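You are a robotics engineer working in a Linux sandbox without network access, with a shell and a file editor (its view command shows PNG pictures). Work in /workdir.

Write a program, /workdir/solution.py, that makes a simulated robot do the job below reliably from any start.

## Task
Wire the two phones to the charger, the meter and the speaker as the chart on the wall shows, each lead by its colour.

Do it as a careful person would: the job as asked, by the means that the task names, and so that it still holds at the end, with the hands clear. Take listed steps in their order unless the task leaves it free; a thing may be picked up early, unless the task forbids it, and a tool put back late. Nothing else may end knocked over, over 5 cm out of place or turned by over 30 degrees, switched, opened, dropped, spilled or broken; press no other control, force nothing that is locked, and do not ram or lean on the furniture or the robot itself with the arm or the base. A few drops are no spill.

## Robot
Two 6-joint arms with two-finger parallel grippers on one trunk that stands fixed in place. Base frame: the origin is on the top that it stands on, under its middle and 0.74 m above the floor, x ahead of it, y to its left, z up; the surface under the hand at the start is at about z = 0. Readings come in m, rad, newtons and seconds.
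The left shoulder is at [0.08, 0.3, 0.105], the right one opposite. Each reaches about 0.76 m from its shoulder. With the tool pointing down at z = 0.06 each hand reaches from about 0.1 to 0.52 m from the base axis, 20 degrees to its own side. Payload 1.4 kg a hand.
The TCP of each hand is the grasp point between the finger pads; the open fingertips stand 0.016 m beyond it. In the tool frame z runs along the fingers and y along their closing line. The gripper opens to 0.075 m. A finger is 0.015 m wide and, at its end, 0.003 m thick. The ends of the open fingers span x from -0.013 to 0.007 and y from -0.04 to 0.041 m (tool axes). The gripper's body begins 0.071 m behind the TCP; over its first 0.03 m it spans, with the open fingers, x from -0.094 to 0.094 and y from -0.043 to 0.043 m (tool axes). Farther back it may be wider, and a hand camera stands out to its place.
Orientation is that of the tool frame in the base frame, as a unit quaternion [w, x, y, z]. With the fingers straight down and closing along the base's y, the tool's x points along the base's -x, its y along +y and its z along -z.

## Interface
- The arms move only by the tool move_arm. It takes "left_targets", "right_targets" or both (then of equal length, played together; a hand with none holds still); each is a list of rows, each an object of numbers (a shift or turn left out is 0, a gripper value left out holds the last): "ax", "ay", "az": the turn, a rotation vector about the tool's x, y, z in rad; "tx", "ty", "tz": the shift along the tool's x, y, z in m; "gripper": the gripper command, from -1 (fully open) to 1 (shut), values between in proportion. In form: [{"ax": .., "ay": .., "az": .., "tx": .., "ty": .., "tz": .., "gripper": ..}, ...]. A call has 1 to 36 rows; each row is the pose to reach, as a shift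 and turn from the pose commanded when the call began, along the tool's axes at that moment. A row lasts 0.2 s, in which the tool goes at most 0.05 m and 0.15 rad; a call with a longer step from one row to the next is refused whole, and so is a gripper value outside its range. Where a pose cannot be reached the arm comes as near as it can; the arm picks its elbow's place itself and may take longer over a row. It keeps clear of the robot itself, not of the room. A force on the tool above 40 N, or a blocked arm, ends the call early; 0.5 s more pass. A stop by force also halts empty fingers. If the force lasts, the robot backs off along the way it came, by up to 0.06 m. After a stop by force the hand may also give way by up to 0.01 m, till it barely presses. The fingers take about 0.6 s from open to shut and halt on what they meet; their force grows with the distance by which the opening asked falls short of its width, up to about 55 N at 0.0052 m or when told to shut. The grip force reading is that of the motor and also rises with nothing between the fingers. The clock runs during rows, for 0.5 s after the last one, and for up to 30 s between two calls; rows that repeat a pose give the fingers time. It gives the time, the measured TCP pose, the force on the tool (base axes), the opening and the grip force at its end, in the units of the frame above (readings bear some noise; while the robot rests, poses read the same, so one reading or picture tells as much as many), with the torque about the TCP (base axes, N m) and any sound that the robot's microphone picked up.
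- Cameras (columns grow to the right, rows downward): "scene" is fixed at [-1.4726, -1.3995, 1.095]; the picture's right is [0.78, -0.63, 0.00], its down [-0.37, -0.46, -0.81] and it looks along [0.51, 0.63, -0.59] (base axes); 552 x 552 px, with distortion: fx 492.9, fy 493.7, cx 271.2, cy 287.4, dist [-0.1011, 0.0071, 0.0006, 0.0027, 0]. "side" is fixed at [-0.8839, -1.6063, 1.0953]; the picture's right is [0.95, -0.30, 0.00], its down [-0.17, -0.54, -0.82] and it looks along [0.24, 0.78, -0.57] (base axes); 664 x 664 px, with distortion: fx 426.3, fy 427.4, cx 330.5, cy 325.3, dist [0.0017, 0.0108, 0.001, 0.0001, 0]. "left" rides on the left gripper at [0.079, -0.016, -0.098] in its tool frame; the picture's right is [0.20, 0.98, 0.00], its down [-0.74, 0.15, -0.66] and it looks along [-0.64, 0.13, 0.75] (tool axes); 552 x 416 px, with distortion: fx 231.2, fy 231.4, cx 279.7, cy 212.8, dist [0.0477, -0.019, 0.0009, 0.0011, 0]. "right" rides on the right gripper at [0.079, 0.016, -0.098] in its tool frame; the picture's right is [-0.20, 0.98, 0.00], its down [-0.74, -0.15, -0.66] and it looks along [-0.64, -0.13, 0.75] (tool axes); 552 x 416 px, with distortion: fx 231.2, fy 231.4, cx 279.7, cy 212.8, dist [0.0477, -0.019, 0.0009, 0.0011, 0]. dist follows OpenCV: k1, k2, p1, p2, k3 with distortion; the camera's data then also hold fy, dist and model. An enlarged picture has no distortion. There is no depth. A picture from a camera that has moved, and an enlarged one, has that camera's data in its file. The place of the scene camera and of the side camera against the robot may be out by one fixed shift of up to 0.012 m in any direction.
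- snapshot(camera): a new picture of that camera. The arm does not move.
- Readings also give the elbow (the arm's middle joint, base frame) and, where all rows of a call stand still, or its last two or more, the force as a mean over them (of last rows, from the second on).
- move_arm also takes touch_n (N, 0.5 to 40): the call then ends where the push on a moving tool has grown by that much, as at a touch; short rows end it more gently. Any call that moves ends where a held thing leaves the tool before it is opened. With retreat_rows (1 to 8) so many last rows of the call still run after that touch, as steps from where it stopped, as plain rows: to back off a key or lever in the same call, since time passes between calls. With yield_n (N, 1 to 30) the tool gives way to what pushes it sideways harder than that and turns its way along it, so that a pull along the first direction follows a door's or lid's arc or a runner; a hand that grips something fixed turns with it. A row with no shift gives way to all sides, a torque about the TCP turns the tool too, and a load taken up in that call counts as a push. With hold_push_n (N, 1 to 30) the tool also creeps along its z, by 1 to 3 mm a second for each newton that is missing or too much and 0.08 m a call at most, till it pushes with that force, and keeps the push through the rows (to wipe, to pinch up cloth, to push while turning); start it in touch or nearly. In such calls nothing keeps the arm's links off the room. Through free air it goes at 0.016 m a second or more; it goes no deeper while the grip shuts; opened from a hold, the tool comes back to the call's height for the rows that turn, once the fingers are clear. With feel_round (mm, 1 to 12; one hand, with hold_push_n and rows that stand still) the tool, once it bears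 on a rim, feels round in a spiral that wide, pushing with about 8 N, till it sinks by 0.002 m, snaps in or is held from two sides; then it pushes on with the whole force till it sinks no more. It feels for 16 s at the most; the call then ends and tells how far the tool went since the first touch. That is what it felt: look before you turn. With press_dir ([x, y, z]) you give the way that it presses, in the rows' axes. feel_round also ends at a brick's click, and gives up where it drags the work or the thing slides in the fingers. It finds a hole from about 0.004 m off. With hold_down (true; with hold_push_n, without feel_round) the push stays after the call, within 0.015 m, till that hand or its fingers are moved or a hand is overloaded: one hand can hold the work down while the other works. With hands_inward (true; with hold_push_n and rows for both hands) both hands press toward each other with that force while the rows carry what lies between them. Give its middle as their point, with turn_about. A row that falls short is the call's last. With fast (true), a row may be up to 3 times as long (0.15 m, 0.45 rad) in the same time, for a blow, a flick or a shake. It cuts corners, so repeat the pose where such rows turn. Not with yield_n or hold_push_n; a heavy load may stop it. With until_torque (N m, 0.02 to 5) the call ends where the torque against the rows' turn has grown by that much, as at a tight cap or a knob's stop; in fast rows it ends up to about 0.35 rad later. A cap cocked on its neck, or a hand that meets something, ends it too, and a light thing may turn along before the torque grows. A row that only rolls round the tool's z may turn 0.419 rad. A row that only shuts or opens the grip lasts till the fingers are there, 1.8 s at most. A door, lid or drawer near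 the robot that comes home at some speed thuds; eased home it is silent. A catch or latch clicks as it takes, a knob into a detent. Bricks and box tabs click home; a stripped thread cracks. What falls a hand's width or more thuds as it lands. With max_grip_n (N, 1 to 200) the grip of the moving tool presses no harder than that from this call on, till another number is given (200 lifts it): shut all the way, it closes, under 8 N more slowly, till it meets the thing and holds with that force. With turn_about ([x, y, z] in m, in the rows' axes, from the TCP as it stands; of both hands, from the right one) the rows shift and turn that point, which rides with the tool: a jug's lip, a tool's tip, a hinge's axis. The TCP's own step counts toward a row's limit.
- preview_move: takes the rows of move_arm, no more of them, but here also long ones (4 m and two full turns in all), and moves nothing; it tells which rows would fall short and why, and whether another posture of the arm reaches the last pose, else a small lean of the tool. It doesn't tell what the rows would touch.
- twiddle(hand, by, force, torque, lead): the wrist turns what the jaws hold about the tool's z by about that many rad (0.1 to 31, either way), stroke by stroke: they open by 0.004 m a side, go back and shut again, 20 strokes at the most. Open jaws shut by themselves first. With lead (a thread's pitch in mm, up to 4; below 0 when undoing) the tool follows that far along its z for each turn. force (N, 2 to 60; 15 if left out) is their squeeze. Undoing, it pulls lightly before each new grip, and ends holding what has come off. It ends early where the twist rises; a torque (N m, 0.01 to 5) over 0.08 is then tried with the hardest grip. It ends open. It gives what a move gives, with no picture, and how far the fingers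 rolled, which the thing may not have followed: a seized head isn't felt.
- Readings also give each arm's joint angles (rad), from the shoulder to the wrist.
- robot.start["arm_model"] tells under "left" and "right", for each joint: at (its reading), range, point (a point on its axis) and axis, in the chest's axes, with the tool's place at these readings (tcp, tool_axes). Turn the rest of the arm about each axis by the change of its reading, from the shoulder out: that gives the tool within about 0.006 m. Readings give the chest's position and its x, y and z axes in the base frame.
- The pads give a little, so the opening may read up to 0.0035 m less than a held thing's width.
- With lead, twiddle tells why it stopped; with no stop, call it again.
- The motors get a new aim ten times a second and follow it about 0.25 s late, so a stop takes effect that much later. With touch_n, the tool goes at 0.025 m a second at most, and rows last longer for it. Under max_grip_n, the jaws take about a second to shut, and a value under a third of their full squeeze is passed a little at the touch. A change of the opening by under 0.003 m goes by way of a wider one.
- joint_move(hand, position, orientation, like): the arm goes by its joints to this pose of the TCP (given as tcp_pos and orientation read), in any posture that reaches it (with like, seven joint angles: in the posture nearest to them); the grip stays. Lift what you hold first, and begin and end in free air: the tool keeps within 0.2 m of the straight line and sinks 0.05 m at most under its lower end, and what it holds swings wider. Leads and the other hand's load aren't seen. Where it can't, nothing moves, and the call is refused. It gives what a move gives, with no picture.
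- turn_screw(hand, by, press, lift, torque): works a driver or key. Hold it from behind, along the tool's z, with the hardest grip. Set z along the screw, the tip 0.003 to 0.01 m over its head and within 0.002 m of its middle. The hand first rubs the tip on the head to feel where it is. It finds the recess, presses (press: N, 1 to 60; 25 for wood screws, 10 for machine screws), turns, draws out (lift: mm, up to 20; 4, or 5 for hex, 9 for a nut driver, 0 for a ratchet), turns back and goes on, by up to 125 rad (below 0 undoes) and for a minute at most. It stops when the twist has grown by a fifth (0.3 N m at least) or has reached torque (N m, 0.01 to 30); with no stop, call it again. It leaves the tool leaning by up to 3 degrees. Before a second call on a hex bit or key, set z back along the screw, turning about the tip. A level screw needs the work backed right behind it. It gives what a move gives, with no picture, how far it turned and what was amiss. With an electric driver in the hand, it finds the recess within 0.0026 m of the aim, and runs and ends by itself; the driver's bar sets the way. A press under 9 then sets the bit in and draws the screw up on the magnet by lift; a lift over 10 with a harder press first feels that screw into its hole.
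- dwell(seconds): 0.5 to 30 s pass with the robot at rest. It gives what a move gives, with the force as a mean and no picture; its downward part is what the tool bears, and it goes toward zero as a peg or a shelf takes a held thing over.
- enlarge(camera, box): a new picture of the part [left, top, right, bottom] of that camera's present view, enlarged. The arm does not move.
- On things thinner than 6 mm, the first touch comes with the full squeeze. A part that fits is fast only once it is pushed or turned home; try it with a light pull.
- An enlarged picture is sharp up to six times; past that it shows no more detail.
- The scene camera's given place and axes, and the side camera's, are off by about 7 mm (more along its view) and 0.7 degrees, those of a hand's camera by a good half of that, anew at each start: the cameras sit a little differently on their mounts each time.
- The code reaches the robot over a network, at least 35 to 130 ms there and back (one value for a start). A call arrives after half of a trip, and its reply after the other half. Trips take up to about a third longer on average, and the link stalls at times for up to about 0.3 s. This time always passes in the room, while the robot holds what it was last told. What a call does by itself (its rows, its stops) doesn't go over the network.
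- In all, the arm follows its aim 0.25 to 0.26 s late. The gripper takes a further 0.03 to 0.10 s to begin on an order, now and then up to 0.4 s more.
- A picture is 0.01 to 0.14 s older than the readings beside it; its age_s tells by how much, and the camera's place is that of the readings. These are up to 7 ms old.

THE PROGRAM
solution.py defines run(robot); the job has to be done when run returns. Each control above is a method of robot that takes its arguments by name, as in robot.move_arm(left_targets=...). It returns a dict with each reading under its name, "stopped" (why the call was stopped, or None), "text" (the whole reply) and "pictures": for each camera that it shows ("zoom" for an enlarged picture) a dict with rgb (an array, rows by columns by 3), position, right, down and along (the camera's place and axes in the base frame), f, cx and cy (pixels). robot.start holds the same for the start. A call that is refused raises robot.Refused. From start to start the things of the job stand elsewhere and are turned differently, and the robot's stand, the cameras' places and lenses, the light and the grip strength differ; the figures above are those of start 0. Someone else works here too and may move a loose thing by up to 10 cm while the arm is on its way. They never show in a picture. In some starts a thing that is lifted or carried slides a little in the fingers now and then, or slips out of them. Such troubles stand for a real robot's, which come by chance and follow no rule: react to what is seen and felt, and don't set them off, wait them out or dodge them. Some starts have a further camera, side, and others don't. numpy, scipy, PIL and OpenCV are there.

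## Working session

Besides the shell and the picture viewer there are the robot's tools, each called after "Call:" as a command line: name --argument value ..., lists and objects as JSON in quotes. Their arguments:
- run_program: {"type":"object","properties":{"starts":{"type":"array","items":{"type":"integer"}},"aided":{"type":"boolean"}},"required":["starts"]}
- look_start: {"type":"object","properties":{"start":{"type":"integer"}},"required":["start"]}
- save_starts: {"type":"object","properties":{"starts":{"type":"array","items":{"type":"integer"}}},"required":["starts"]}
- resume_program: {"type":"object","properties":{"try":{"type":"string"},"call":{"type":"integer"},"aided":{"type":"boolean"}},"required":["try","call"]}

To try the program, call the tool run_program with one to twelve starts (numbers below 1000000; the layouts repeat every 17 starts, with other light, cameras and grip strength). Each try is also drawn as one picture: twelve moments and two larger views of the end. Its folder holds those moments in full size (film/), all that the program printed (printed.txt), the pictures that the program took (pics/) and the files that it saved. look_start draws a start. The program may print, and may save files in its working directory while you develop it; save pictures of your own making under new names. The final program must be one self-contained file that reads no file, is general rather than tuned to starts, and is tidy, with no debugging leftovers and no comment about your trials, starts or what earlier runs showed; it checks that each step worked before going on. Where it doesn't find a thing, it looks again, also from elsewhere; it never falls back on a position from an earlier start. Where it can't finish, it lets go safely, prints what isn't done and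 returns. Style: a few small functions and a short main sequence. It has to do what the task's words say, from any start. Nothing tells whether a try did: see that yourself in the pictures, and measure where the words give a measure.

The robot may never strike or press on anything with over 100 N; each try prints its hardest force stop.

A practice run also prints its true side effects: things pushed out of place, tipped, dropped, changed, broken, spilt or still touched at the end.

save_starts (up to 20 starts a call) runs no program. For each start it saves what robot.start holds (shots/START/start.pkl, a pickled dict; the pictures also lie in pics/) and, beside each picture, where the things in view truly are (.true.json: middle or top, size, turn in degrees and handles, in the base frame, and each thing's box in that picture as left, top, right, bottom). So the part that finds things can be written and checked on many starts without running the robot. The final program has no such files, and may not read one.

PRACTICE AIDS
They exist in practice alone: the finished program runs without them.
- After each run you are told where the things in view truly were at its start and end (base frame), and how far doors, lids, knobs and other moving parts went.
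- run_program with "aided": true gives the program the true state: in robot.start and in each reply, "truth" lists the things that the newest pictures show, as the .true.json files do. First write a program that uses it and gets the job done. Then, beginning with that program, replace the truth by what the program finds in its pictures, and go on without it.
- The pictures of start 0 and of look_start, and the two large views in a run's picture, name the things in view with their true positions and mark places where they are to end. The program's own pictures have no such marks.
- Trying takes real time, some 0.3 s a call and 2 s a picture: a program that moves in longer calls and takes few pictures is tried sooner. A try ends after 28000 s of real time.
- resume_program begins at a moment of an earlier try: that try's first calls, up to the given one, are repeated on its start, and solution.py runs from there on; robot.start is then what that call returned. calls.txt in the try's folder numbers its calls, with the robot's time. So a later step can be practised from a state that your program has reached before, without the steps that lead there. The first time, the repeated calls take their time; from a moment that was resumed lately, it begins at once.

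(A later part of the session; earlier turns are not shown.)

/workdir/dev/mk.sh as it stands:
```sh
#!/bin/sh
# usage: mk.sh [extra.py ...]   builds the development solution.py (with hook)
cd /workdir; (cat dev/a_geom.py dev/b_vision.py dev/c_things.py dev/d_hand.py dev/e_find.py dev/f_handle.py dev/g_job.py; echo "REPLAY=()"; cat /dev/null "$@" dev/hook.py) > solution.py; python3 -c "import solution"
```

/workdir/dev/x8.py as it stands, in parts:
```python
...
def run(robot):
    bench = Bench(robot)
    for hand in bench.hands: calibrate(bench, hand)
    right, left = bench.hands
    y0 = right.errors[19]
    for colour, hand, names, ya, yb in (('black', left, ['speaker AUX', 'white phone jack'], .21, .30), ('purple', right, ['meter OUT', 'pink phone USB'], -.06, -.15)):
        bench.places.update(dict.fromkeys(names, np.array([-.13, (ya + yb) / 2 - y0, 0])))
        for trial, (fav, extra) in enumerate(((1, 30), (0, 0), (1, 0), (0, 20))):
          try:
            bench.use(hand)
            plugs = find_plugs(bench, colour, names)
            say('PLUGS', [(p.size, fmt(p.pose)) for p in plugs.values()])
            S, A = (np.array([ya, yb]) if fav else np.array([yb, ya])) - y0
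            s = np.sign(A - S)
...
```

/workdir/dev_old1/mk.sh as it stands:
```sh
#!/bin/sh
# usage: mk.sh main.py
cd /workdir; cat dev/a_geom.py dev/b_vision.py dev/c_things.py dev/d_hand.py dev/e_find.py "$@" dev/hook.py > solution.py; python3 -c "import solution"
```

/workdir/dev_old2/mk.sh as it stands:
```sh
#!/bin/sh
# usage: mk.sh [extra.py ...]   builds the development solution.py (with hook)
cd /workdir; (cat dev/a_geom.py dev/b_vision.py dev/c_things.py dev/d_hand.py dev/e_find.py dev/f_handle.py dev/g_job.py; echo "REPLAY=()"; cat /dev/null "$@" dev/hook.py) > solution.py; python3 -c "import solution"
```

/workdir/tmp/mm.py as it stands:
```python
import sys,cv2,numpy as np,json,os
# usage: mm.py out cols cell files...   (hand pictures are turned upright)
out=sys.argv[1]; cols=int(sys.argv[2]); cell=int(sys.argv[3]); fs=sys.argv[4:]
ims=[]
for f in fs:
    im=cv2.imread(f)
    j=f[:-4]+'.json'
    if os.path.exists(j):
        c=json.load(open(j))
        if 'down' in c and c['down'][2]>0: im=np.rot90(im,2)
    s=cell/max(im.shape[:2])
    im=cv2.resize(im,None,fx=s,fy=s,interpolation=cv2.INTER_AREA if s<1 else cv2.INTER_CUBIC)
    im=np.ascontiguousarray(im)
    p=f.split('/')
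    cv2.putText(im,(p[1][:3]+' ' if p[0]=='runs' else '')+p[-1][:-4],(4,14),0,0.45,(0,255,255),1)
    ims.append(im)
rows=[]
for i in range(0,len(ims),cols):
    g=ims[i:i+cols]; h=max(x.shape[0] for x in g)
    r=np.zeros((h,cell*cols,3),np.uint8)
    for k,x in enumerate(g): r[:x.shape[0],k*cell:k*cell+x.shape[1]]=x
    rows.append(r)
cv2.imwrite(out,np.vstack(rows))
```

View /workdir/tmp/a.png

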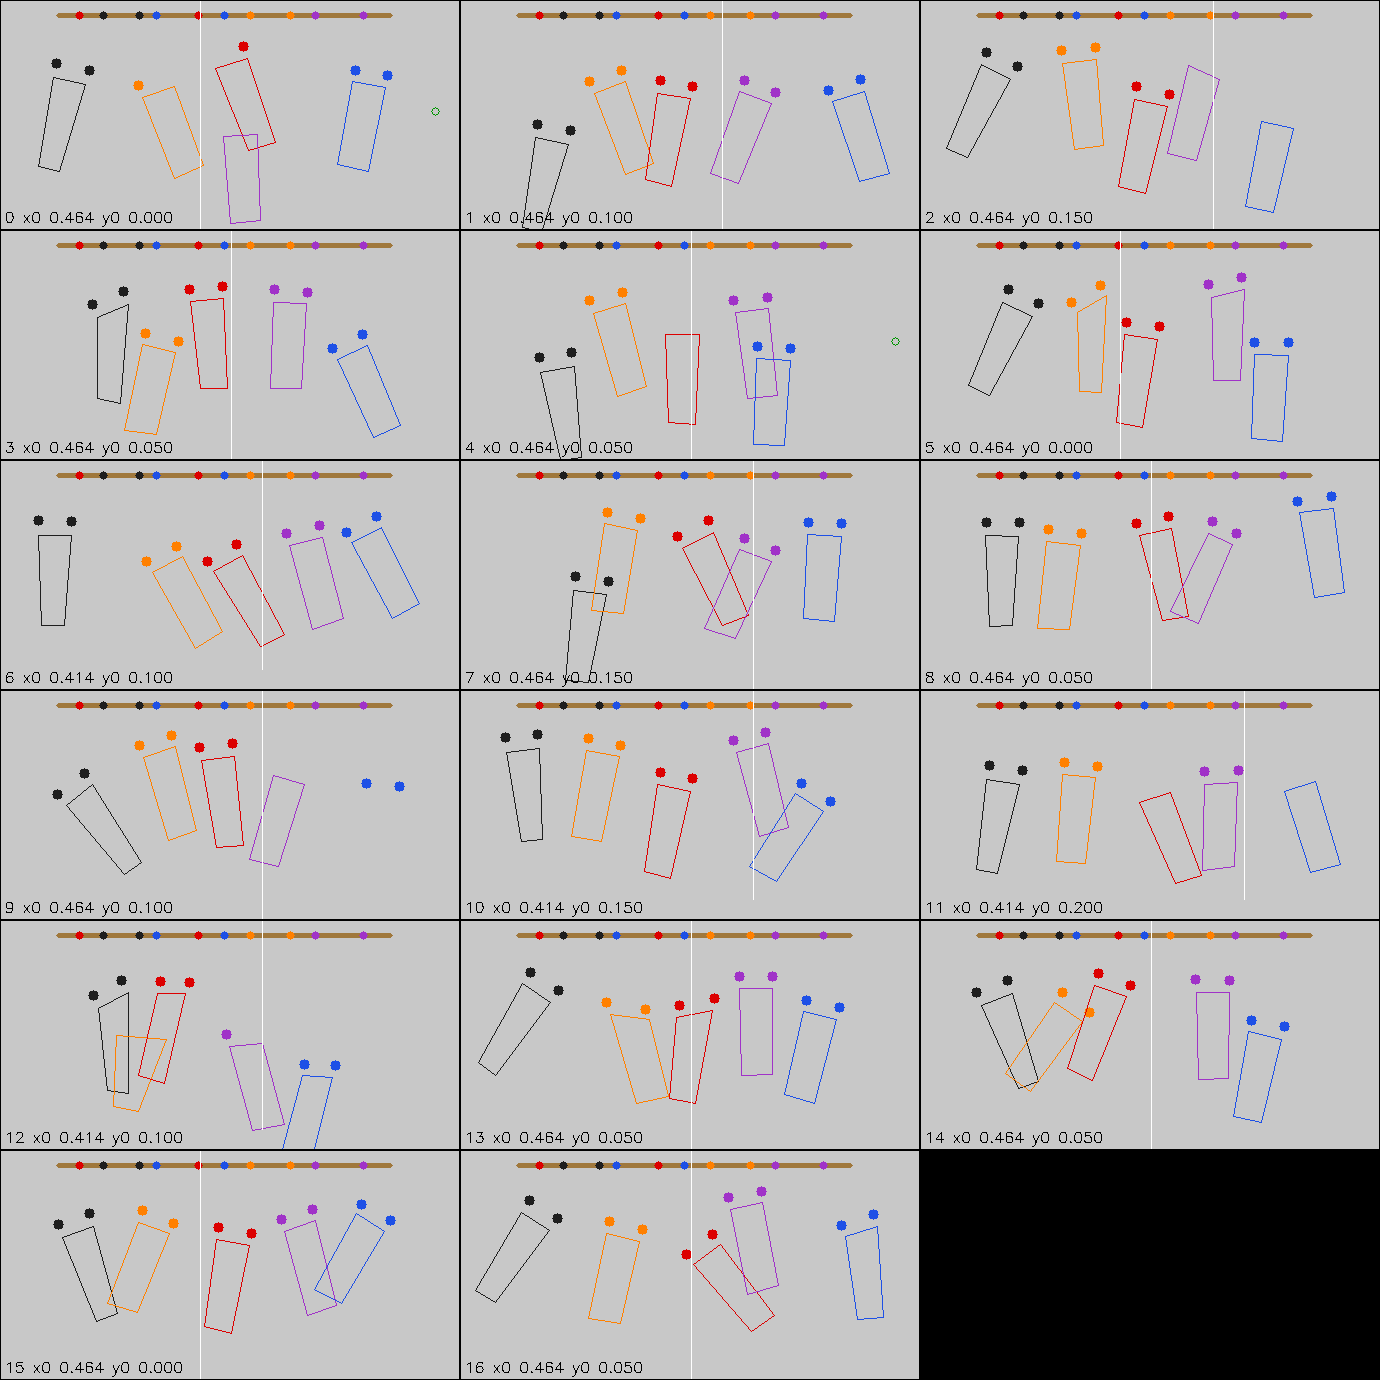

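```bash
cd /workdir && sed -i "s/    y0 = right.errors\[19\]/    y0 = 0/; s/'white phone jack'\], .21, .30)/'white phone jack'], .17, .25)/; s/'pink phone USB'\], -.06, -.15)/'pink phone USB'], -.11, -.19)/" dev/x8.py && sh dev/mk.sh dev/x8.py
```

```text
(no output)
```

Call:
run_program --starts '[5,13,9,6]'

```text
start 5: the program ran to its end; ended at 101 s after 61 calls; force stops 0; side effects: none; picture: runs/018_start5/film.png
truly, at the start (base frame, m): black lead middle [0.286, 0.201, 0.002]; black plug middle [0.392, 0.18, 0.005], turned -115.0 degrees; black plug middle [0.369, 0.132, 0.005], turned -115.0 degrees; orange lead middle [0.29, 0.037, 0.002]; orange plug middle [0.372, 0.078, 0.005], turned -58.0 degrees; orange plug middle [0.399, 0.031, 0.004], turned -58.0 degrees; red lead middle [0.234, -0.022, 0.002]; red plug middle [0.339, -0.01, 0.006], turned -98.0 degrees; red plug middle [0.332, -0.063, 0.006], turned -98.0 degrees; purple lead middle [0.304, -0.177, 0.002]; purple plug middle [0.4, -0.143, 0.005], turned -77.0 degrees; purple plug middle [0.411, -0.196, 0.004], turned -77.0 degrees; blue lead middle [0.205, -0.24, 0.002]; blue plug middle [0.307, -0.217, 0.004], turned -92.0 degrees; blue plug middle [0.306, -0.271, 0.005], turned -92.0 degrees; pink phone middle [0.531, -0.263, 0.038], turned -90.0 degrees
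truly, at the end (base frame, m): black lead middle [0.306, 0.319, 0.021]; black plug middle [0.384, 0.25, 0.006], turned 56.0 degrees; black plug middle [0.316, 0.215, 0.005], turned 22.0 degrees; orange lead middle [0.29, 0.037, 0.002]; orange plug middle [0.372, 0.078, 0.005], turned -58.0 degrees; orange plug middle [0.399, 0.031, 0.004], turned -58.0 degrees; red lead middle [0.234, -0.022, 0.002]; red plug middle [0.339, -0.01, 0.006], turned -98.0 degrees; red plug middle [0.332, -0.063, 0.006], turned -98.0 degrees; purple lead middle [0.304, -0.177, 0.002]; purple plug middle [0.4, -0.143, 0.005], turned -77.0 degrees; purple plug middle [0.411, -0.196, 0.004], turned -77.0 degrees; blue lead middle [0.205, -0.24, 0.002]; blue plug middle [0.307, -0.217, 0.004], turned -92.0 degrees; blue plug middle [0.306, -0.271, 0.005], turned -92.0 degrees; blue swivel cap middle [0.26, -0.428, 0.007], turned -90.0 degrees
6 -0.5 | 0.3 1.0 -0.1]
[27]   shelf 0 0.95 291 [0.0 0.7 0.7 | -0.3 -0.2 -0.1]
[29]   shelf 0 0.93 343 [0.3 -0.4 0.1 | 0.1 0.1 0.0]
[29] left eye [ 77.32 -20.03 -94.8 ] shelf [463.49   0.44   5.84] 6
[31]   shelf 0 0.87 235 [-2.4 -0.2 0.2 | 0.0 0.1 -0.3]
[31]  spot black 0.88 [-84.7 125.5 4.0 | 0.0 0.0 -30.0]
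[32]   examine black (10, 10) [-86.2 128.4 5.1 | -0.6 -0.8 -25.2] 0.99
[32]  spot black 0.79 [-57.8 177.6 4.0 | 0.0 0.0 -20.0]
[33]   examine black (10, 10) [-62.4 176.8 4.6 | -0.2 -1.7 -25.3] 0.99
[33] PLUGS [((10, 10), '[-62.4 176.8 4.6 | -0.2 -1.7 -25.3]'), ((10, 10), '[-86.2 128.4 5.1 | -0.6 -0.8 -25.2]')]
[35]  plug [-85.2 127.5 4.0 | -0.4 -1.3 -25.6] [1.3 -0.4 -1.1 | 0.3 -0.4 -0.4] 1.0
[37]  miss [0.6 1.4 2.5 | -0.3 0.6 -0.0]
[38]  width 9.1 (10, 10) 9.9
[40]  firm 8.7 60.3
[41] WAY black 1 30 A 250 S 170 [(-39, 75), (-39, 75), (-39, 55), (-61, 40), (-73, 40)]
[50]   shelf 0 0.86 267 [0.4 -1.3 -0.5 | -0.1 -0.1 -0.4]
[50]  spot black 0.88 [-124.7 252.5 4.0 | 0.0 0.0 30.0]
[51]   examine black (10, 10) [-124.5 253.2 5.8 | -0.6 -0.4 30.6] 1.0
[51]  spot black 0.69 [-51.2 172.3 4.0 | 0.0 0.0 10.0]
[52]   examine black (10, 10) [-57.1 173.0 4.6 | 1.5 1.6 13.9] 0.73
[52] PLUGS [((10, 10), '[-124.5 253.2 5.8 | -0.6 -0.4 30.6]'), ((10, 10), '[-57.1 173.0 4.6 | 1.5 1.6 13.9]')]
[54]  plug [-125.6 252.6 4.3 | 0.6 -0.3 30.2] [-1.2 -0.0 -1.5 | 1.2 -0.2 -0.4] 1.0
[56]  miss [0.6 0.8 0.9 | 0.1 -0.3 0.2]
[57]  width 9.299999999999999 (10, 10) 7.2
[59]  firm 8.4 59.0
[60] TROUBLE high
  ![61] heard: thud, thud
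Traceback (most recent call last):
  File "solution.py", line 1185, in run
    poses = [high_pose(hand, p, turn) for p in way]
             ~~~~~~~~~^^^^^^^^^^^^^^^
  File "solution.py", line 1163, in high_pose
    raise Trouble('high')
<run_path>.Trouble: high

During handling of the above exception, another exception occurred:

Traceback (most recent call last):
  File "solution.py", line 1249, in run
    try: _main(REC)
         ~~~~~^^^^^
  File "solution.py", line 1193, in run
    say('TROUBLE', t); let_go(hand)
                       ~~~~~~^^^^^^
  File "solution.py", line 885, in let_go
    hand.go(shift(z=.05) @ hand.pose() @ shift(z=-.015))
    ~~~~~~~^^^^^^^^^^^^^^^^^^^^^^^^^^^^^^^^^^^^^^^^^^^^^
  File "solution.py", line 562, in go
    path.append(self.reach(here, path[-1]))
                ~~~~~~~~~~^^^^^^^^^^^^^^^^
  File "solution.py", line 479, in reach
    raise Trouble('a place is out of reach')
<run_path>.Trouble: a place is out of reach

start 13: the program ran to its end; ended at 100 s after 61 calls; force stops 0; side effects: none; picture: runs/018_start13/film.png
truly, at the start (base frame, m): black lead middle [0.301, 0.293, 0.002]; black plug middle [0.403, 0.259, 0.005], turned -123.0 degrees; black plug middle [0.374, 0.213, 0.005], turned -123.0 degrees; orange lead middle [0.253, 0.078, 0.003]; orange plug middle [0.355, 0.136, 0.005], turned -70.0 degrees; orange plug middle [0.344, 0.074, 0.004], turned -69.0 degrees; red lead middle [0.256, 0.006, 0.003]; red plug middle [0.351, 0.018, 0.006], turned -104.0 degrees; red plug middle [0.362, -0.038, 0.006], turned -100.0 degrees; purple lead middle [0.295, -0.106, 0.002]; purple plug middle [0.397, -0.078, 0.005], turned -89.0 degrees; purple plug middle [0.397, -0.132, 0.004],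 turned -89.0 degrees; blue lead middle [0.254, -0.189, 0.002]; blue plug middle [0.358, -0.186, 0.004], turned -103.0 degrees; blue plug middle [0.347, -0.239, 0.005], turned -103.0 degrees; test speaker middle [0.499, 0.225, 0.066], turned -90.0 degrees
truly, at the end (base frame, m): black lead middle [0.322, 0.346, 0.003]; black plug middle [0.427, 0.304, 0.005], turned -138.0 degrees; black plug middle [0.337, 0.221, 0.007], turned -154.0 degrees; orange lead middle [0.253, 0.078, 0.003]; orange plug middle [0.355, 0.136, 0.005], turned -70.0 degrees; orange plug middle [0.344, 0.074, 0.004], turned -69.0 degrees; red lead middle [0.256, 0.006, 0.003]; red plug middle [0.351, 0.018, 0.006], turned -104.0 degrees; red plug middle [0.362, -0.038, 0.006], turned -100.0 degrees; purple lead middle [0.295, -0.106, 0.002]; purple plug middle [0.397, -0.078, 0.005], turned -89.0 degrees; purple plug middle [0.397, -0.132, 0.004], turned -89.0 degrees; blue lead middle [0.254, -0.189, 0.002]; blue plug middle [0.358, -0.186, 0.004], turned -103.0 degrees; blue plug middle [0.347, -0.239, 0.005], turned -103.0 degrees; orange swivel cap middle [0.26, -0.426, 0.007], turned -90.0 degrees
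3 3.1 0.8 | -0.2 0.5 0.1]
[27]   shelf 0 0.93 346 [1.1 -1.4 -0.3 | -0.2 -0.3 -0.4]
[29]   shelf 0 0.91 400 [-1.5 1.6 1.0 | -0.1 0.0 0.1]
[29] left eye [  84.37  -13.31 -102.27] shelf [463.78  56.06   3.39] 6
[31]   shelf 0 0.88 214 [-3.1 -1.0 -0.0 | 0.7 -0.2 -0.3]
[31]  spot black 0.74 [-78.7 157.5 4.0 | 0.0 0.0 -30.0]
[32]   examine black (10, 10) [-81.3 158.4 4.2 | -0.6 -1.4 -32.9] 0.98
[32]  spot black 0.53 [-79.3 220.5 4.0 | 0.0 0.0 150.0]
[33]   examine black (10, 10) [-52.3 203.6 4.8 | -2.4 -0.7 -33.1] 1.0
[33] PLUGS [((10, 10), '[-52.3 203.6 4.8 | -2.4 -0.7 -33.1]'), ((10, 10), '[-81.3 158.4 4.2 | -0.6 -1.4 -32.9]')]
[35]  plug [-82.3 159.0 3.3 | -0.8 -1.3 -33.2] [-1.2 -0.1 -0.9 | -0.2 0.1 -0.2] 1.0
[37]  miss [1.5 0.5 2.1 | -0.2 -0.0 -0.2]
[38]  width 9.1 (10, 10) 28.8
[40]  firm 9.1 28.8
[41] WAY black 1 30 A 250 S 170 [(-29, 75), (-29, 75), (-29, 60), (-51, 40), (-64, 40)]
[50]   shelf 0 0.85 254 [-0.3 -1.1 0.0 | 0.1 -0.2 -0.3]
[50]  spot black 0.81 [-124.7 248.5 4.0 | 0.0 0.0 30.0]
[51]   examine black (10, 10) [-126.0 250.1 4.4 | -0.8 -0.8 33.3] 1.0
[51]  spot black 0.63 [-49.2 170.3 4.0 | 0.0 0.0 10.0]
[52]   examine black (10, 10) [-54.9 171.6 4.2 | 1.6 2.1 15.4] 0.75
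[52] PLUGS [((10, 10), '[-126.0 250.1 4.4 | -0.8 -0.8 33.3]'), ((10, 10), '[-54.9 171.6 4.2 | 1.6 2.1 15.4]')]
[54]  plug [-128.3 250.4 4.0 | 1.1 -0.5 33.0] [-1.7 1.5 -0.3 | 1.9 -0.3 -0.3] 0.95
[56]  miss [-0.2 0.2 -0.3 | -0.1 0.5 0.4]
[57]  width 9.6 (10, 10) 8.0
[59]  firm 8.8 49.1
[60] TROUBLE high
  ![61] heard: thud, thud
Traceback (most recent call last):
  File "solution.py", line 1185, in run
    poses = [high_pose(hand, p, turn) for p in way]
             ~~~~~~~~~^^^^^^^^^^^^^^^
  File "solution.py", line 1163, in high_pose
    raise Trouble('high')
<run_path>.Trouble: high

During handling of the above exception, another exception occurred:

Traceback (most recent call last):
  File "solution.py", line 1249, in run
    try: _main(REC)
         ~~~~~^^^^^
  File "solution.py", line 1193, in run
    say('TROUBLE', t); let_go(hand)
                       ~~~~~~^^^^^^
  File "solution.py", line 885, in let_go
    hand.go(shift(z=.05) @ hand.pose() @ shift(z=-.015))
    ~~~~~~~^^^^^^^^^^^^^^^^^^^^^^^^^^^^^^^^^^^^^^^^^^^^^
  File "solution.py", line 562, in go
    path.append(self.reach(here, path[-1]))
                ~~~~~~~~~~^^^^^^^^^^^^^^^^
  File "solution.py", line 479, in reach
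    raise Trouble('a place is out of reach')
<run_path>.Trouble: a place is out of reach

start 9: the program ran to its end; ended at 397 s after 226 calls; force stops 0; side effects: none; picture: runs/018_start9/film.png
truly, at the start (base frame, m): black lead middle [0.253, 0.245, 0.002]; black plug middle [0.32, 0.33, 0.005], turned -53.0 degrees; black plug middle [0.353, 0.286, 0.005], turned -53.0 degrees; orange lead middle [0.309, 0.143, 0.002]; orange plug middle [0.399, 0.197, 0.005], turned -72.0 degrees; orange plug middle [0.415, 0.146, 0.004], turned -73.0 degrees; red lead middle [0.296, 0.061, 0.002]; red plug middle [0.395, 0.101, 0.006], turned -83.0 degrees; red plug middle [0.402, 0.047, 0.006], turned -83.0 degrees; purple lead middle [0.264, -0.02, 0.002]; blue plug middle [0.338, -0.168, 0.004], turned -96.0 degrees; blue plug middle [0.333, -0.222, 0.005], turned -96.0 degrees; test speaker middle [0.499, 0.275, 0.066], turned -90.0 degrees; guide disc middle [0.46, -0.335, 0.009], turned -90.0 degrees; lock knob middle [0.365, -0.38, 0.009], turned -90.0 degrees; purple swivel cap middle [0.308, -0.328, 0.007], turned -90.0 degrees
truly, at the end (base frame, m): black lead middle [0.276, 0.371, 0.003]; black plug middle [0.397, 0.346, 0.006], turned -113.0 degrees; black plug middle [0.321, 0.275, 0.006], turned -128.0 degrees; orange lead middle [0.309, 0.143, 0.002]; orange plug middle [0.399, 0.197, 0.005], turned -72.0 degrees; orange plug middle [0.415, 0.146, 0.004], turned -73.0 degrees; red lead middle [0.296, 0.061, 0.002]; red plug middle [0.395, 0.101, 0.006], turned -83.0 degrees; red plug middle [0.402, 0.047, 0.006], turned -83.0 degrees; purple lead middle [0.291, -0.136, 0.006]; purple plug middle [0.323, -0.042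, 0.005], turned -43.0 degrees; purple plug middle [0.399, -0.088, 0.007], turned -57.0 degrees; blue lead middle [0.235, -0.184, 0.002]; blue plug middle [0.338, -0.168, 0.004], turned -96.0 degrees; blue plug middle [0.333, -0.222, 0.005], turned -96.0 degrees; charge meter middle [0.494, -0.066, 0.052], turned -90.0 degrees
 46.5]'), ((13, 8), '[-52.4 -177.3 6.9 | -0.9 -3.1 42.0]')]
............................................................
............................................................
............................................................
............................................................
............................................................
............................................................
............................................................
............................................................
............................................................
............................................................
............................................................
............................................................
............................................................
............................................................
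............................................................
............................................................
............................................................
............................................................
............................................................
............................................................
............................................................
............................................................
............................................................
............................................................
............................................................
............................................................
............................................................
............................................................
............................................................
............................................................
............................................................
............................................................
............................................................
............................................................
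............................................................
............................................................
............................................................
............................................................
............................................................
............................................................

start 6: the program ran to its end; ended at 181 s after 124 calls; force stops 0; side effects: none; picture: runs/018_start6/film.png
truly, at the start (base frame, m): black lead middle [0.234, 0.336, 0.002]; black plug middle [0.34, 0.361, 0.005], turned -91.0 degrees; black plug middle [0.339, 0.307, 0.005], turned -91.0 degrees; orange lead middle [0.197, 0.113, 0.002]; orange plug middle [0.274, 0.186, 0.005], turned -61.0 degrees; orange plug middle [0.298, 0.138, 0.004], turned -61.0 degrees; red lead middle [0.199, 0.014, 0.002]; red plug middle [0.275, 0.088, 0.006], turned -61.0 degrees; red plug middle [0.302, 0.041, 0.006], turned -61.0 degrees; purple lead middle [0.228, -0.091, 0.002]; purple plug middle [0.32, -0.04, 0.005], turned -75.0 degrees; purple plug middle [0.332, -0.092, 0.004], turned -75.0 degrees; blue lead middle [0.244, -0.206, 0.002]; blue plug middle [0.322, -0.136, 0.004], turned -63.0 degrees; blue plug middle [0.347, -0.184, 0.005], turned -63.0 degrees; test speaker middle [0.449, 0.275, 0.066], turned -90.0 degrees
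truly, at the end (base frame, m): black lead middle [0.234, 0.336, 0.002]; black plug middle [0.34, 0.363, 0.005], turned -91.0 degrees; black plug middle [0.339, 0.307, 0.005], turned -91.0 degrees; orange lead middle [0.197, 0.113, 0.002]; orange plug middle [0.274, 0.186, 0.005], turned -61.0 degrees; orange plug middle [0.298, 0.138, 0.004], turned -61.0 degrees; red lead middle [0.199, 0.014, 0.002]; red plug middle [0.275, 0.088, 0.006], turned -61.0 degrees; red plug middle [0.302, 0.041, 0.006], turned -61.0 degrees; purple lead middle [0.251, -0.181, 0.019]; purple plug middle [0.235, -0.079, 0.01], turned -168.0 degrees; purple plug middle [0.252, -0.092, 0.008], turned 152.0 degrees; blue lead middle [0.244, -0.206, 0.002]; blue plug middle [0.322, -0.136, 0.004], turned -63.0 degrees; blue plug middle [0.347, -0.184, 0.005], turned -63.0 degrees; test speaker middle [0.449, 0.275, 0.066], turned -90.0 degrees
]   examine purple (8, 13) [-86.1 -132.6 6.1 | -4.0 -0.9 14.9] 0.47
[96] PLUGS [((16, 9), '[-81.3 -135.9 3.6 | -0.9 0.6 14.3]'), ((13, 8), '[-68.3 -187.8 4.0 | -0.8 0.9 14.0]')]
[98]  plug [-81.8 -136.0 3.1 | -0.4 0.4 14.6] [-0.5 0.0 -0.5 | 0.5 -0.2 0.3] 1.0
[100]  miss [1.9 -0.0 1.7 | 0.4 0.2 -0.2]
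[101]  width 14.9 (16, 9) 13.0
[103]  firm 14.8 45.5
[104] WAY purple 1 30 A -190 S -110 [(69, 70), (69, 70), (69, 60), (85, 40), (94, 40)]
[113]   shelf 0 0.89 350 [1.0 0.9 0.8 | 0.0 -0.1 0.1]
[113]  spot purple 1.0 [-112.0 -214.4 4.0 | 0.0 0.0 -40.0]
[114]   examine purple (16, 9) [-110.7 -214.9 2.3 | 2.0 3.5 -36.7] 0.53
[114]   examine purple (9, 16) [-111.8 -213.7 10.1 | -13.2 1.5 -38.0] 0.67
[114]   examine purple (13, 8) [-109.7 -213.8 2.9 | 1.1 0.1 -37.2] 0.99
[114]   examine purple (8, 13) [-115.6 -213.8 6.8 | -1.4 1.1 -48.6] 0.29
[114]  spot purple 0.99 [-59.2 -114.3 4.0 | 0.0 0.0 -10.0]
[115]   examine purple (16, 9) [-56.8 -111.9 3.2 | 0.4 6.6 -4.8] 1.0
[115]   examine purple (9, 16) [-59.3 -116.5 8.6 | -0.2 -0.3 -21.2] 0.27
[115]   examine purple (13, 8) [-57.7 -114.1 4.9 | -3.8 3.1 -14.1] 0.34
[115]   examine purple (8, 13) [-62.7 -117.9 7.2 | -3.7 0.6 -28.1] 0.21
[115] PLUGS [((16, 9), '[-56.8 -111.9 3.2 | 0.4 6.6 -4.8]'), ((13, 8), '[-109.7 -213.8 2.9 | 1.1 0.1 -37.2]')]
[117]  plug [-110.7 -213.9 2.5 | 0.3 0.4 -37.4] [-0.7 -0.8 -0.4 | -0.9 0.0 -0.2] 1.0
[119]  miss [0.6 -0.8 1.2 | -0.0 -0.0 -0.1]
[120]  width 12.3 (13, 8) 12.9
[122]  firm 12.1 48.2
[123] TROUBLE high
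  ![124] heard: thud, thud
Traceback (most recent call last):
  File "solution.py", line 1185, in run
    poses = [high_pose(hand, p, turn) for p in way]
             ~~~~~~~~~^^^^^^^^^^^^^^^
  File "solution.py", line 1163, in high_pose
    raise Trouble('high')
<run_path>.Trouble: high

During handling of the above exception, another exception occurred:

Traceback (most recent call last):
  File "solution.py", line 1249, in run
    try: _main(REC)
         ~~~~~^^^^^
  File "solution.py", line 1193, in run
    say('TROUBLE', t); let_go(hand)
                       ~~~~~~^^^^^^
  File "solution.py", line 885, in let_go
    hand.go(shift(z=.05) @ hand.pose() @ shift(z=-.015))
    ~~~~~~~^^^^^^^^^^^^^^^^^^^^^^^^^^^^^^^^^^^^^^^^^^^^^
  File "solution.py", line 562, in go
    path.append(self.reach(here, path[-1]))
                ~~~~~~~~~~^^^^^^^^^^^^^^^^
  File "solution.py", line 479, in reach
    raise Trouble('a place is out of reach')
<run_path>.Trouble: a place is out of reach
```

```bash
cd /workdir; for r in runs/018_*; do echo $r; grep -E "PLUGS|WAY|TROUBLE|Trace|!\[" $r/printed.txt | cut -c1-190; done
```

```text
runs/018_start13
[33] PLUGS [((10, 10), '[-52.3 203.6 4.8 | -2.4 -0.7 -33.1]'), ((10, 10), '[-81.3 158.4 4.2 | -0.6 -1.4 -32.9]')]
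[41] WAY black 1 30 A 250 S 170 [(-29, 75), (-29, 75), (-29, 60), (-51, 40), (-64, 40)]
[52] PLUGS [((10, 10), '[-126.0 250.1 4.4 | -0.8 -0.8 33.3]'), ((10, 10), '[-54.9 171.6 4.2 | 1.6 2.1 15.4]')]
[60] TROUBLE high
  ![61] heard: thud, thud
Traceback (most recent call last):
Traceback (most recent call last):
runs/018_start5
[33] PLUGS [((10, 10), '[-62.4 176.8 4.6 | -0.2 -1.7 -25.3]'), ((10, 10), '[-86.2 128.4 5.1 | -0.6 -0.8 -25.2]')]
[41] WAY black 1 30 A 250 S 170 [(-39, 75), (-39, 75), (-39, 55), (-61, 40), (-73, 40)]
[52] PLUGS [((10, 10), '[-124.5 253.2 5.8 | -0.6 -0.4 30.6]'), ((10, 10), '[-57.1 173.0 4.6 | 1.5 1.6 13.9]')]
[60] TROUBLE high
  ![61] heard: thud, thud
Traceback (most recent call last):
Traceback (most recent call last):
runs/018_start6
[39] PLUGS [((10, 10), '[-64.8 262.6 5.3 | -1.1 -0.5 -0.9]'), ((10, 10), '[-64.7 207.6 4.9 | -1.2 -1.4 -0.9]')]
[46] TROUBLE high
[52] PLUGS [((10, 10), '[-64.7 261.9 4.7 | -0.8 -1.3 -0.8]'), ((10, 10), '[-66.3 208.1 5.5 | -1.1 -0.3 -0.9]')]
[59] TROUBLE high
[65] PLUGS [((10, 10), '[-64.4 262.6 5.1 | -0.8 -1.9 -0.9]'), ((10, 10), '[-65.7 208.0 5.7 | -1.5 -0.1 -1.0]')]
[72] TROUBLE high
[78] PLUGS [((10, 10), '[-64.5 262.6 5.1 | -0.9 -1.8 -0.9]'), ((10, 10), '[-66.1 208.4 5.8 | -1.6 -0.5 -0.6]')]
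[85] TROUBLE high
[91] PLUGS [((10, 10), '[-64.0 263.7 5.1 | -1.0 -2.1 -0.6]'), ((10, 10), '[-66.0 208.3 5.8 | -1.6 -0.4 -0.5]')]
[96] PLUGS [((16, 9), '[-81.3 -135.9 3.6 | -0.9 0.6 14.3]'), ((13, 8), '[-68.3 -187.8 4.0 | -0.8 0.9 14.0]')]
[104] WAY purple 1 30 A -190 S -110 [(69, 70), (69, 70), (69, 60), (85, 40), (94, 40)]
[115] PLUGS [((16, 9), '[-56.8 -111.9 3.2 | 0.4 6.6 -4.8]'), ((13, 8), '[-109.7 -213.8 2.9 | 1.1 0.1 -37.2]')]
[123] TROUBLE high
  ![124] heard: thud, thud
Traceback (most recent call last):
Traceback (most recent call last):
runs/018_start9
[33] PLUGS [((10, 10), '[-136.7 236.4 5.1 | -1.5 -1.1 37.2]'), ((10, 10), '[-104.8 193.4 5.9 | 2.5 1.5 36.4]')]
[41] WAY black 1 30 A 250 S 170 [(-20, 75), (-20, 75), (-20, 55), (-42, 40), (-55, 40)]
[52] PLUGS [((10, 10), '[-142.1 246.8 4.9 | -1.2 -0.4 36.1]'), ((10, 10), '[-56.6 174.4 5.4 | 2.1 1.2 17.1]')]
[60] WAY black 0 0 A 170 S 250 [(-5, 65), (-5, 65), (-5, 50), (17, 40), (31, 40)]
[88] PLUGS [((10, 10), '[-57.4 244.0 4.8 | 1.8 2.1 -25.8]'), ((10, 10), '[-144.7 183.1 4.2 | 0.2 1.0 -39.6]')]
[96] WAY black 1 0 A 250 S 170 [(10, 70), (10, 70), (10, 50), (-13, 40), (-26, 40)]
[107] PLUGS [((10, 10), '[-139.6 235.6 4.2 | -2.4 1.4 36.8]'), ((10, 10), '[-57.8 177.2 5.1 | 1.3 4.7 25.3]')]
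[115] WAY black 0 20 A 170 S 250 [(15, 70), (15, 70), (15, 55), (37, 40), (50, 40)]
[145] PLUGS [((10, 10), '[-56.1 243.6 3.4 | 5.3 4.7 -22.6]'), ((10, 10), '[-135.0 168.8 4.0 | 1.9 2.2 -38.4]')]
[150] PLUGS [((16, 9), '[-81.2 -126.7 3.5 | 0.3 0.2 -16.4]'), ((13, 8), '[-97.3 -178.2 3.5 | 0.3 0.4 -16.6]')]
[158] WAY purple 1 30 A -190 S -110 [(63, 75), (63, 75), (63, 60), (78, 40), (86, 40)]
[169] PLUGS [((16, 9), '[-58.6 -113.1 3.0 | 0.4 1.5 -6.0]'), ((13, 8), '[-115.1 -210.1 3.0 | 0.3 0.4 -34.8]')]
[177] WAY purple 0 0 A -110 S -190 [(42, 75), (42, 75), (42, 60), (32, 40), (28, 40)]
[188] PLUGS [((16, 9), '[-125.3 -143.7 3.1 | -1.8 1.8 51.2]'), ((13, 8), '[-49.5 -179.0 3.2 | -4.2 7.8 32.7]')]
[196] WAY purple 1 0 A -190 S -110 [(33, 70), (33, 70), (33, 55), (48, 40), (56, 40)]
[207] PLUGS [((16, 9), '[-57.8 -116.0 3.8 | 1.1 6.0 -12.6]'), ((13, 8), '[-127.6 -196.4 2.5 | 0.5 3.7 -33.6]')]
[215] WAY purple 0 20 A -110 S -190 [(22, 75), (22, 75), (22, 60), (12, 40), (8, 40)]
[226] PLUGS [((16, 9), '[-131.7 -132.0 2.9 | -2.0 3.4 46.5]'), ((13, 8), '[-52.4 -177.3 6.9 | -0.9 -3.1 42.0]')]
```

```bash
cd /workdir && ls runs/018_start9/*over.jpg | tr '\n' ' '; cd runs/018_start9; python3 ../../tmp/mm.py ../../tmp/a.png 3 460 d050_over.jpg d086_over.jpg d105_over.jpg d143_over.jpg d167_over.jpg d186_over.jpg d205_over.jpg d224_over.jpg 2>&1 | tail -1
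```

```text
runs/018_start9/d031_over.jpg runs/018_start9/d050_over.jpg runs/018_start9/d069_over.jpg runs/018_start9/d072_over.jpg runs/018_start9/d074_over.jpg runs/018_start9/d076_over.jpg runs/018_start9/d078_over.jpg runs/018_start9/d083_over.jpg runs/018_start9/d085_over.jpg runs/018_start9/d087_over.jpg runs/018_start9/d105_over.jpg runs/018_start9/d124_over.jpg runs/018_start9/d127_over.jpg runs/018_start9/d129_over.jpg runs/018_start9/d131_over.jpg runs/018_start9/d133_over.jpg runs/018_start9/d138_over.jpg runs/018_start9/d140_over.jpg runs/018_start9/d142_over.jpg runs/018_start9/d144_over.jpg runs/018_start9/d148_over.jpg runs/018_start9/d167_over.jpg runs/018_start9/d186_over.jpg runs/018_start9/d205_over.jpg runs/018_start9/d224_over.jpg AttributeError: 'NoneType' object has no attribute 'shape'
```

View /workdir/tmp/a.png

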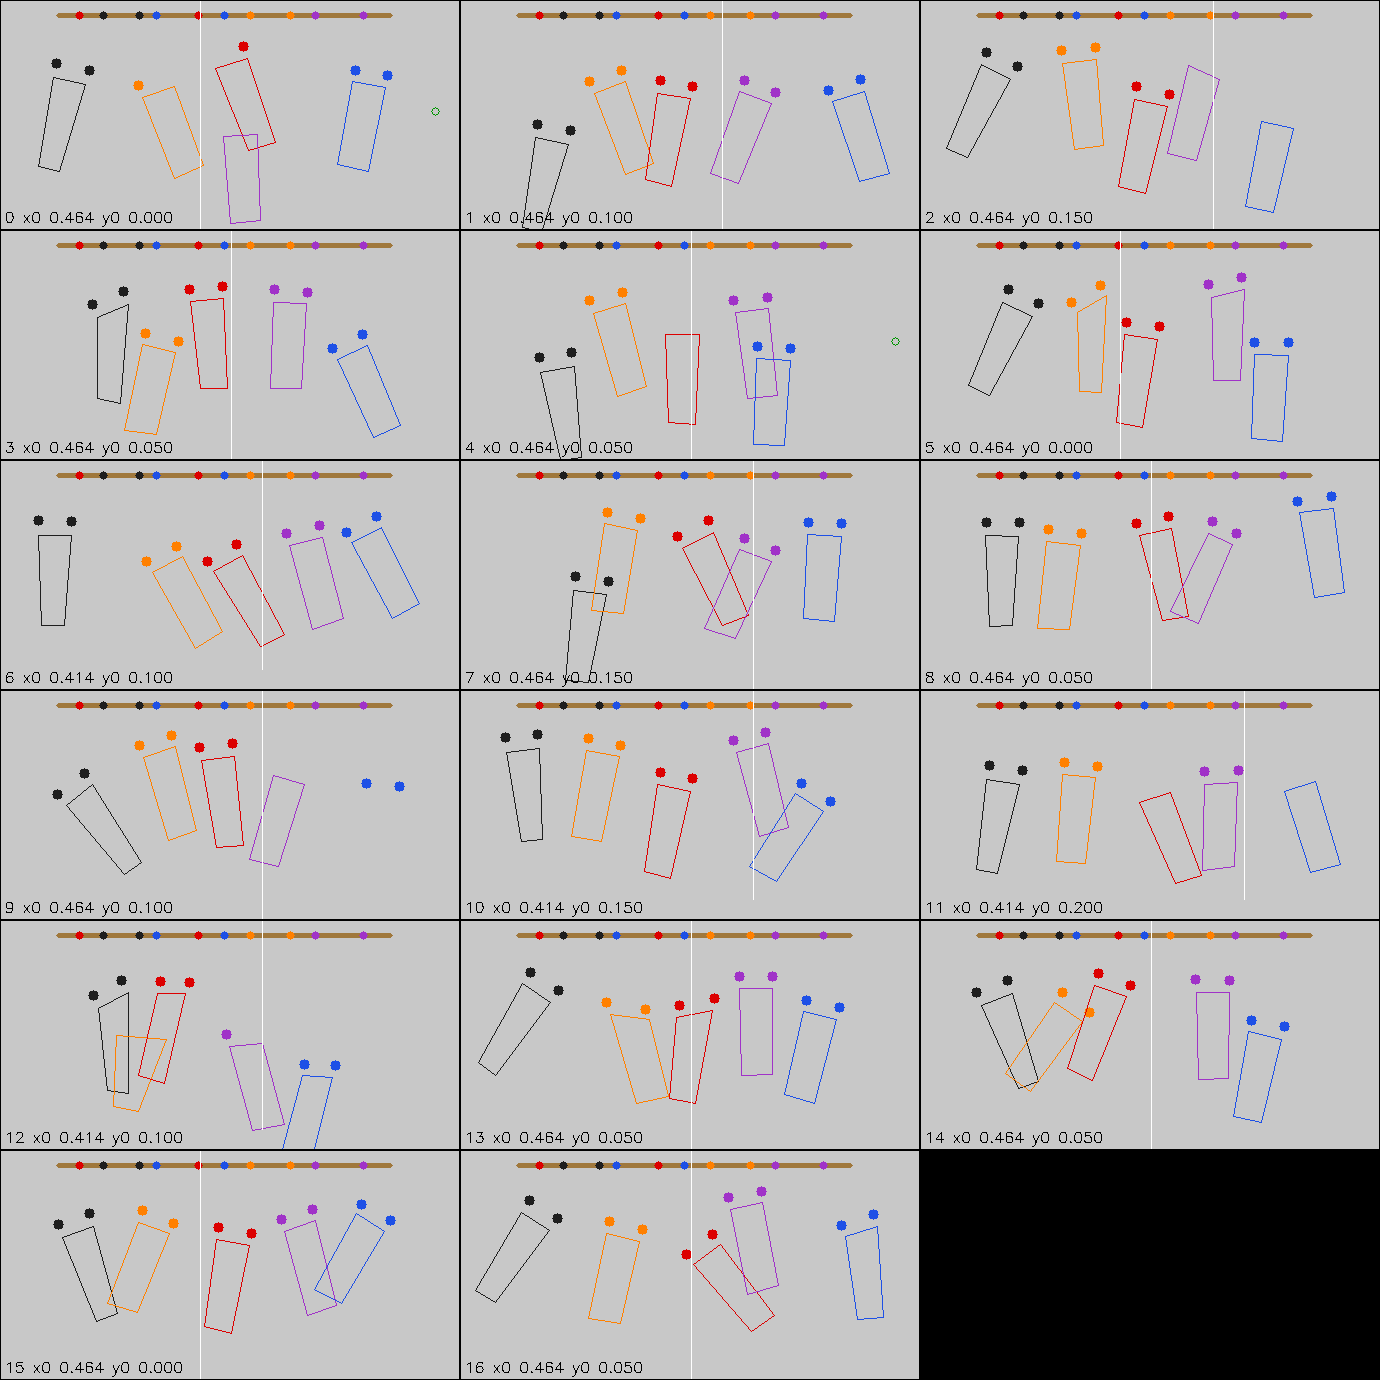

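```bash
cd /workdir/runs/018_start9; python3 ../../tmp/mm.py ../../tmp/a.png 4 345 d050_over.jpg d069_over.jpg d105_over.jpg d124_over.jpg d167_over.jpg d186_over.jpg d205_over.jpg d224_over.jpg; sed -n '/^\[69\]/,/^\[88\] PLUGS/p' printed.txt | grep -v shelf | cut -c1-120
```

```text
[69]  spot black 0.93 [-146.0 183.6 4.0 | 0.0 0.0 -40.0]
[70]   examine black (10, 10) [-144.7 183.1 4.2 | 0.2 1.0 -39.6] 0.94
[72]  spot black 0.92 [-144.0 181.6 4.0 | 0.0 0.0 -40.0]
[74]  spot black 0.93 [-144.0 181.6 4.0 | 0.0 0.0 -40.0]
[76]  spot black 0.55 [-141.6 178.0 4.0 | 0.0 0.0 -50.0]
[78]  spot black 0.92 [-144.0 181.6 4.0 | 0.0 0.0 -40.0]
[78]  spot black 0.79 [-374.0 295.0 4.0 | 0.0 0.0 90.0]
[79]   examine black (10, 10) [-372.7 293.8 6.5 | 4.8 -1.0 88.6] 0.45
[79]  spot black 0.71 [-371.0 292.0 4.0 | 0.0 0.0 0.0]
[80]   examine black (10, 10) [-372.8 294.0 6.4 | 4.7 -0.1 89.0] 0.41
[80]  spot black 0.71 [-367.5 236.7 4.0 | 0.0 0.0 -60.0]
[81]   examine black (10, 10) [-367.6 224.9 5.5 | -0.6 1.6 -29.9] 0.29
[83]  spot black 0.74 [-144.0 183.6 4.0 | 0.0 0.0 -40.0]
[85]  spot black 0.83 [-142.0 181.6 4.0 | 0.0 0.0 -40.0]
[87]  spot black 0.71 [-142.0 179.6 4.0 | 0.0 0.0 -40.0]
[87]  spot black 0.55 [-49.8 245.6 4.0 | 0.0 0.0 -20.0]
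[88]   examine black (10, 10) [-57.4 244.0 4.8 | 1.8 2.1 -25.8] 0.99
[88] PLUGS [((10, 10), '[-57.4 244.0 4.8 | 1.8 2.1 -25.8]'), ((10, 10), '[-144.7 183.1 4.2 | 0.2 1.0 -39.6]')]
```

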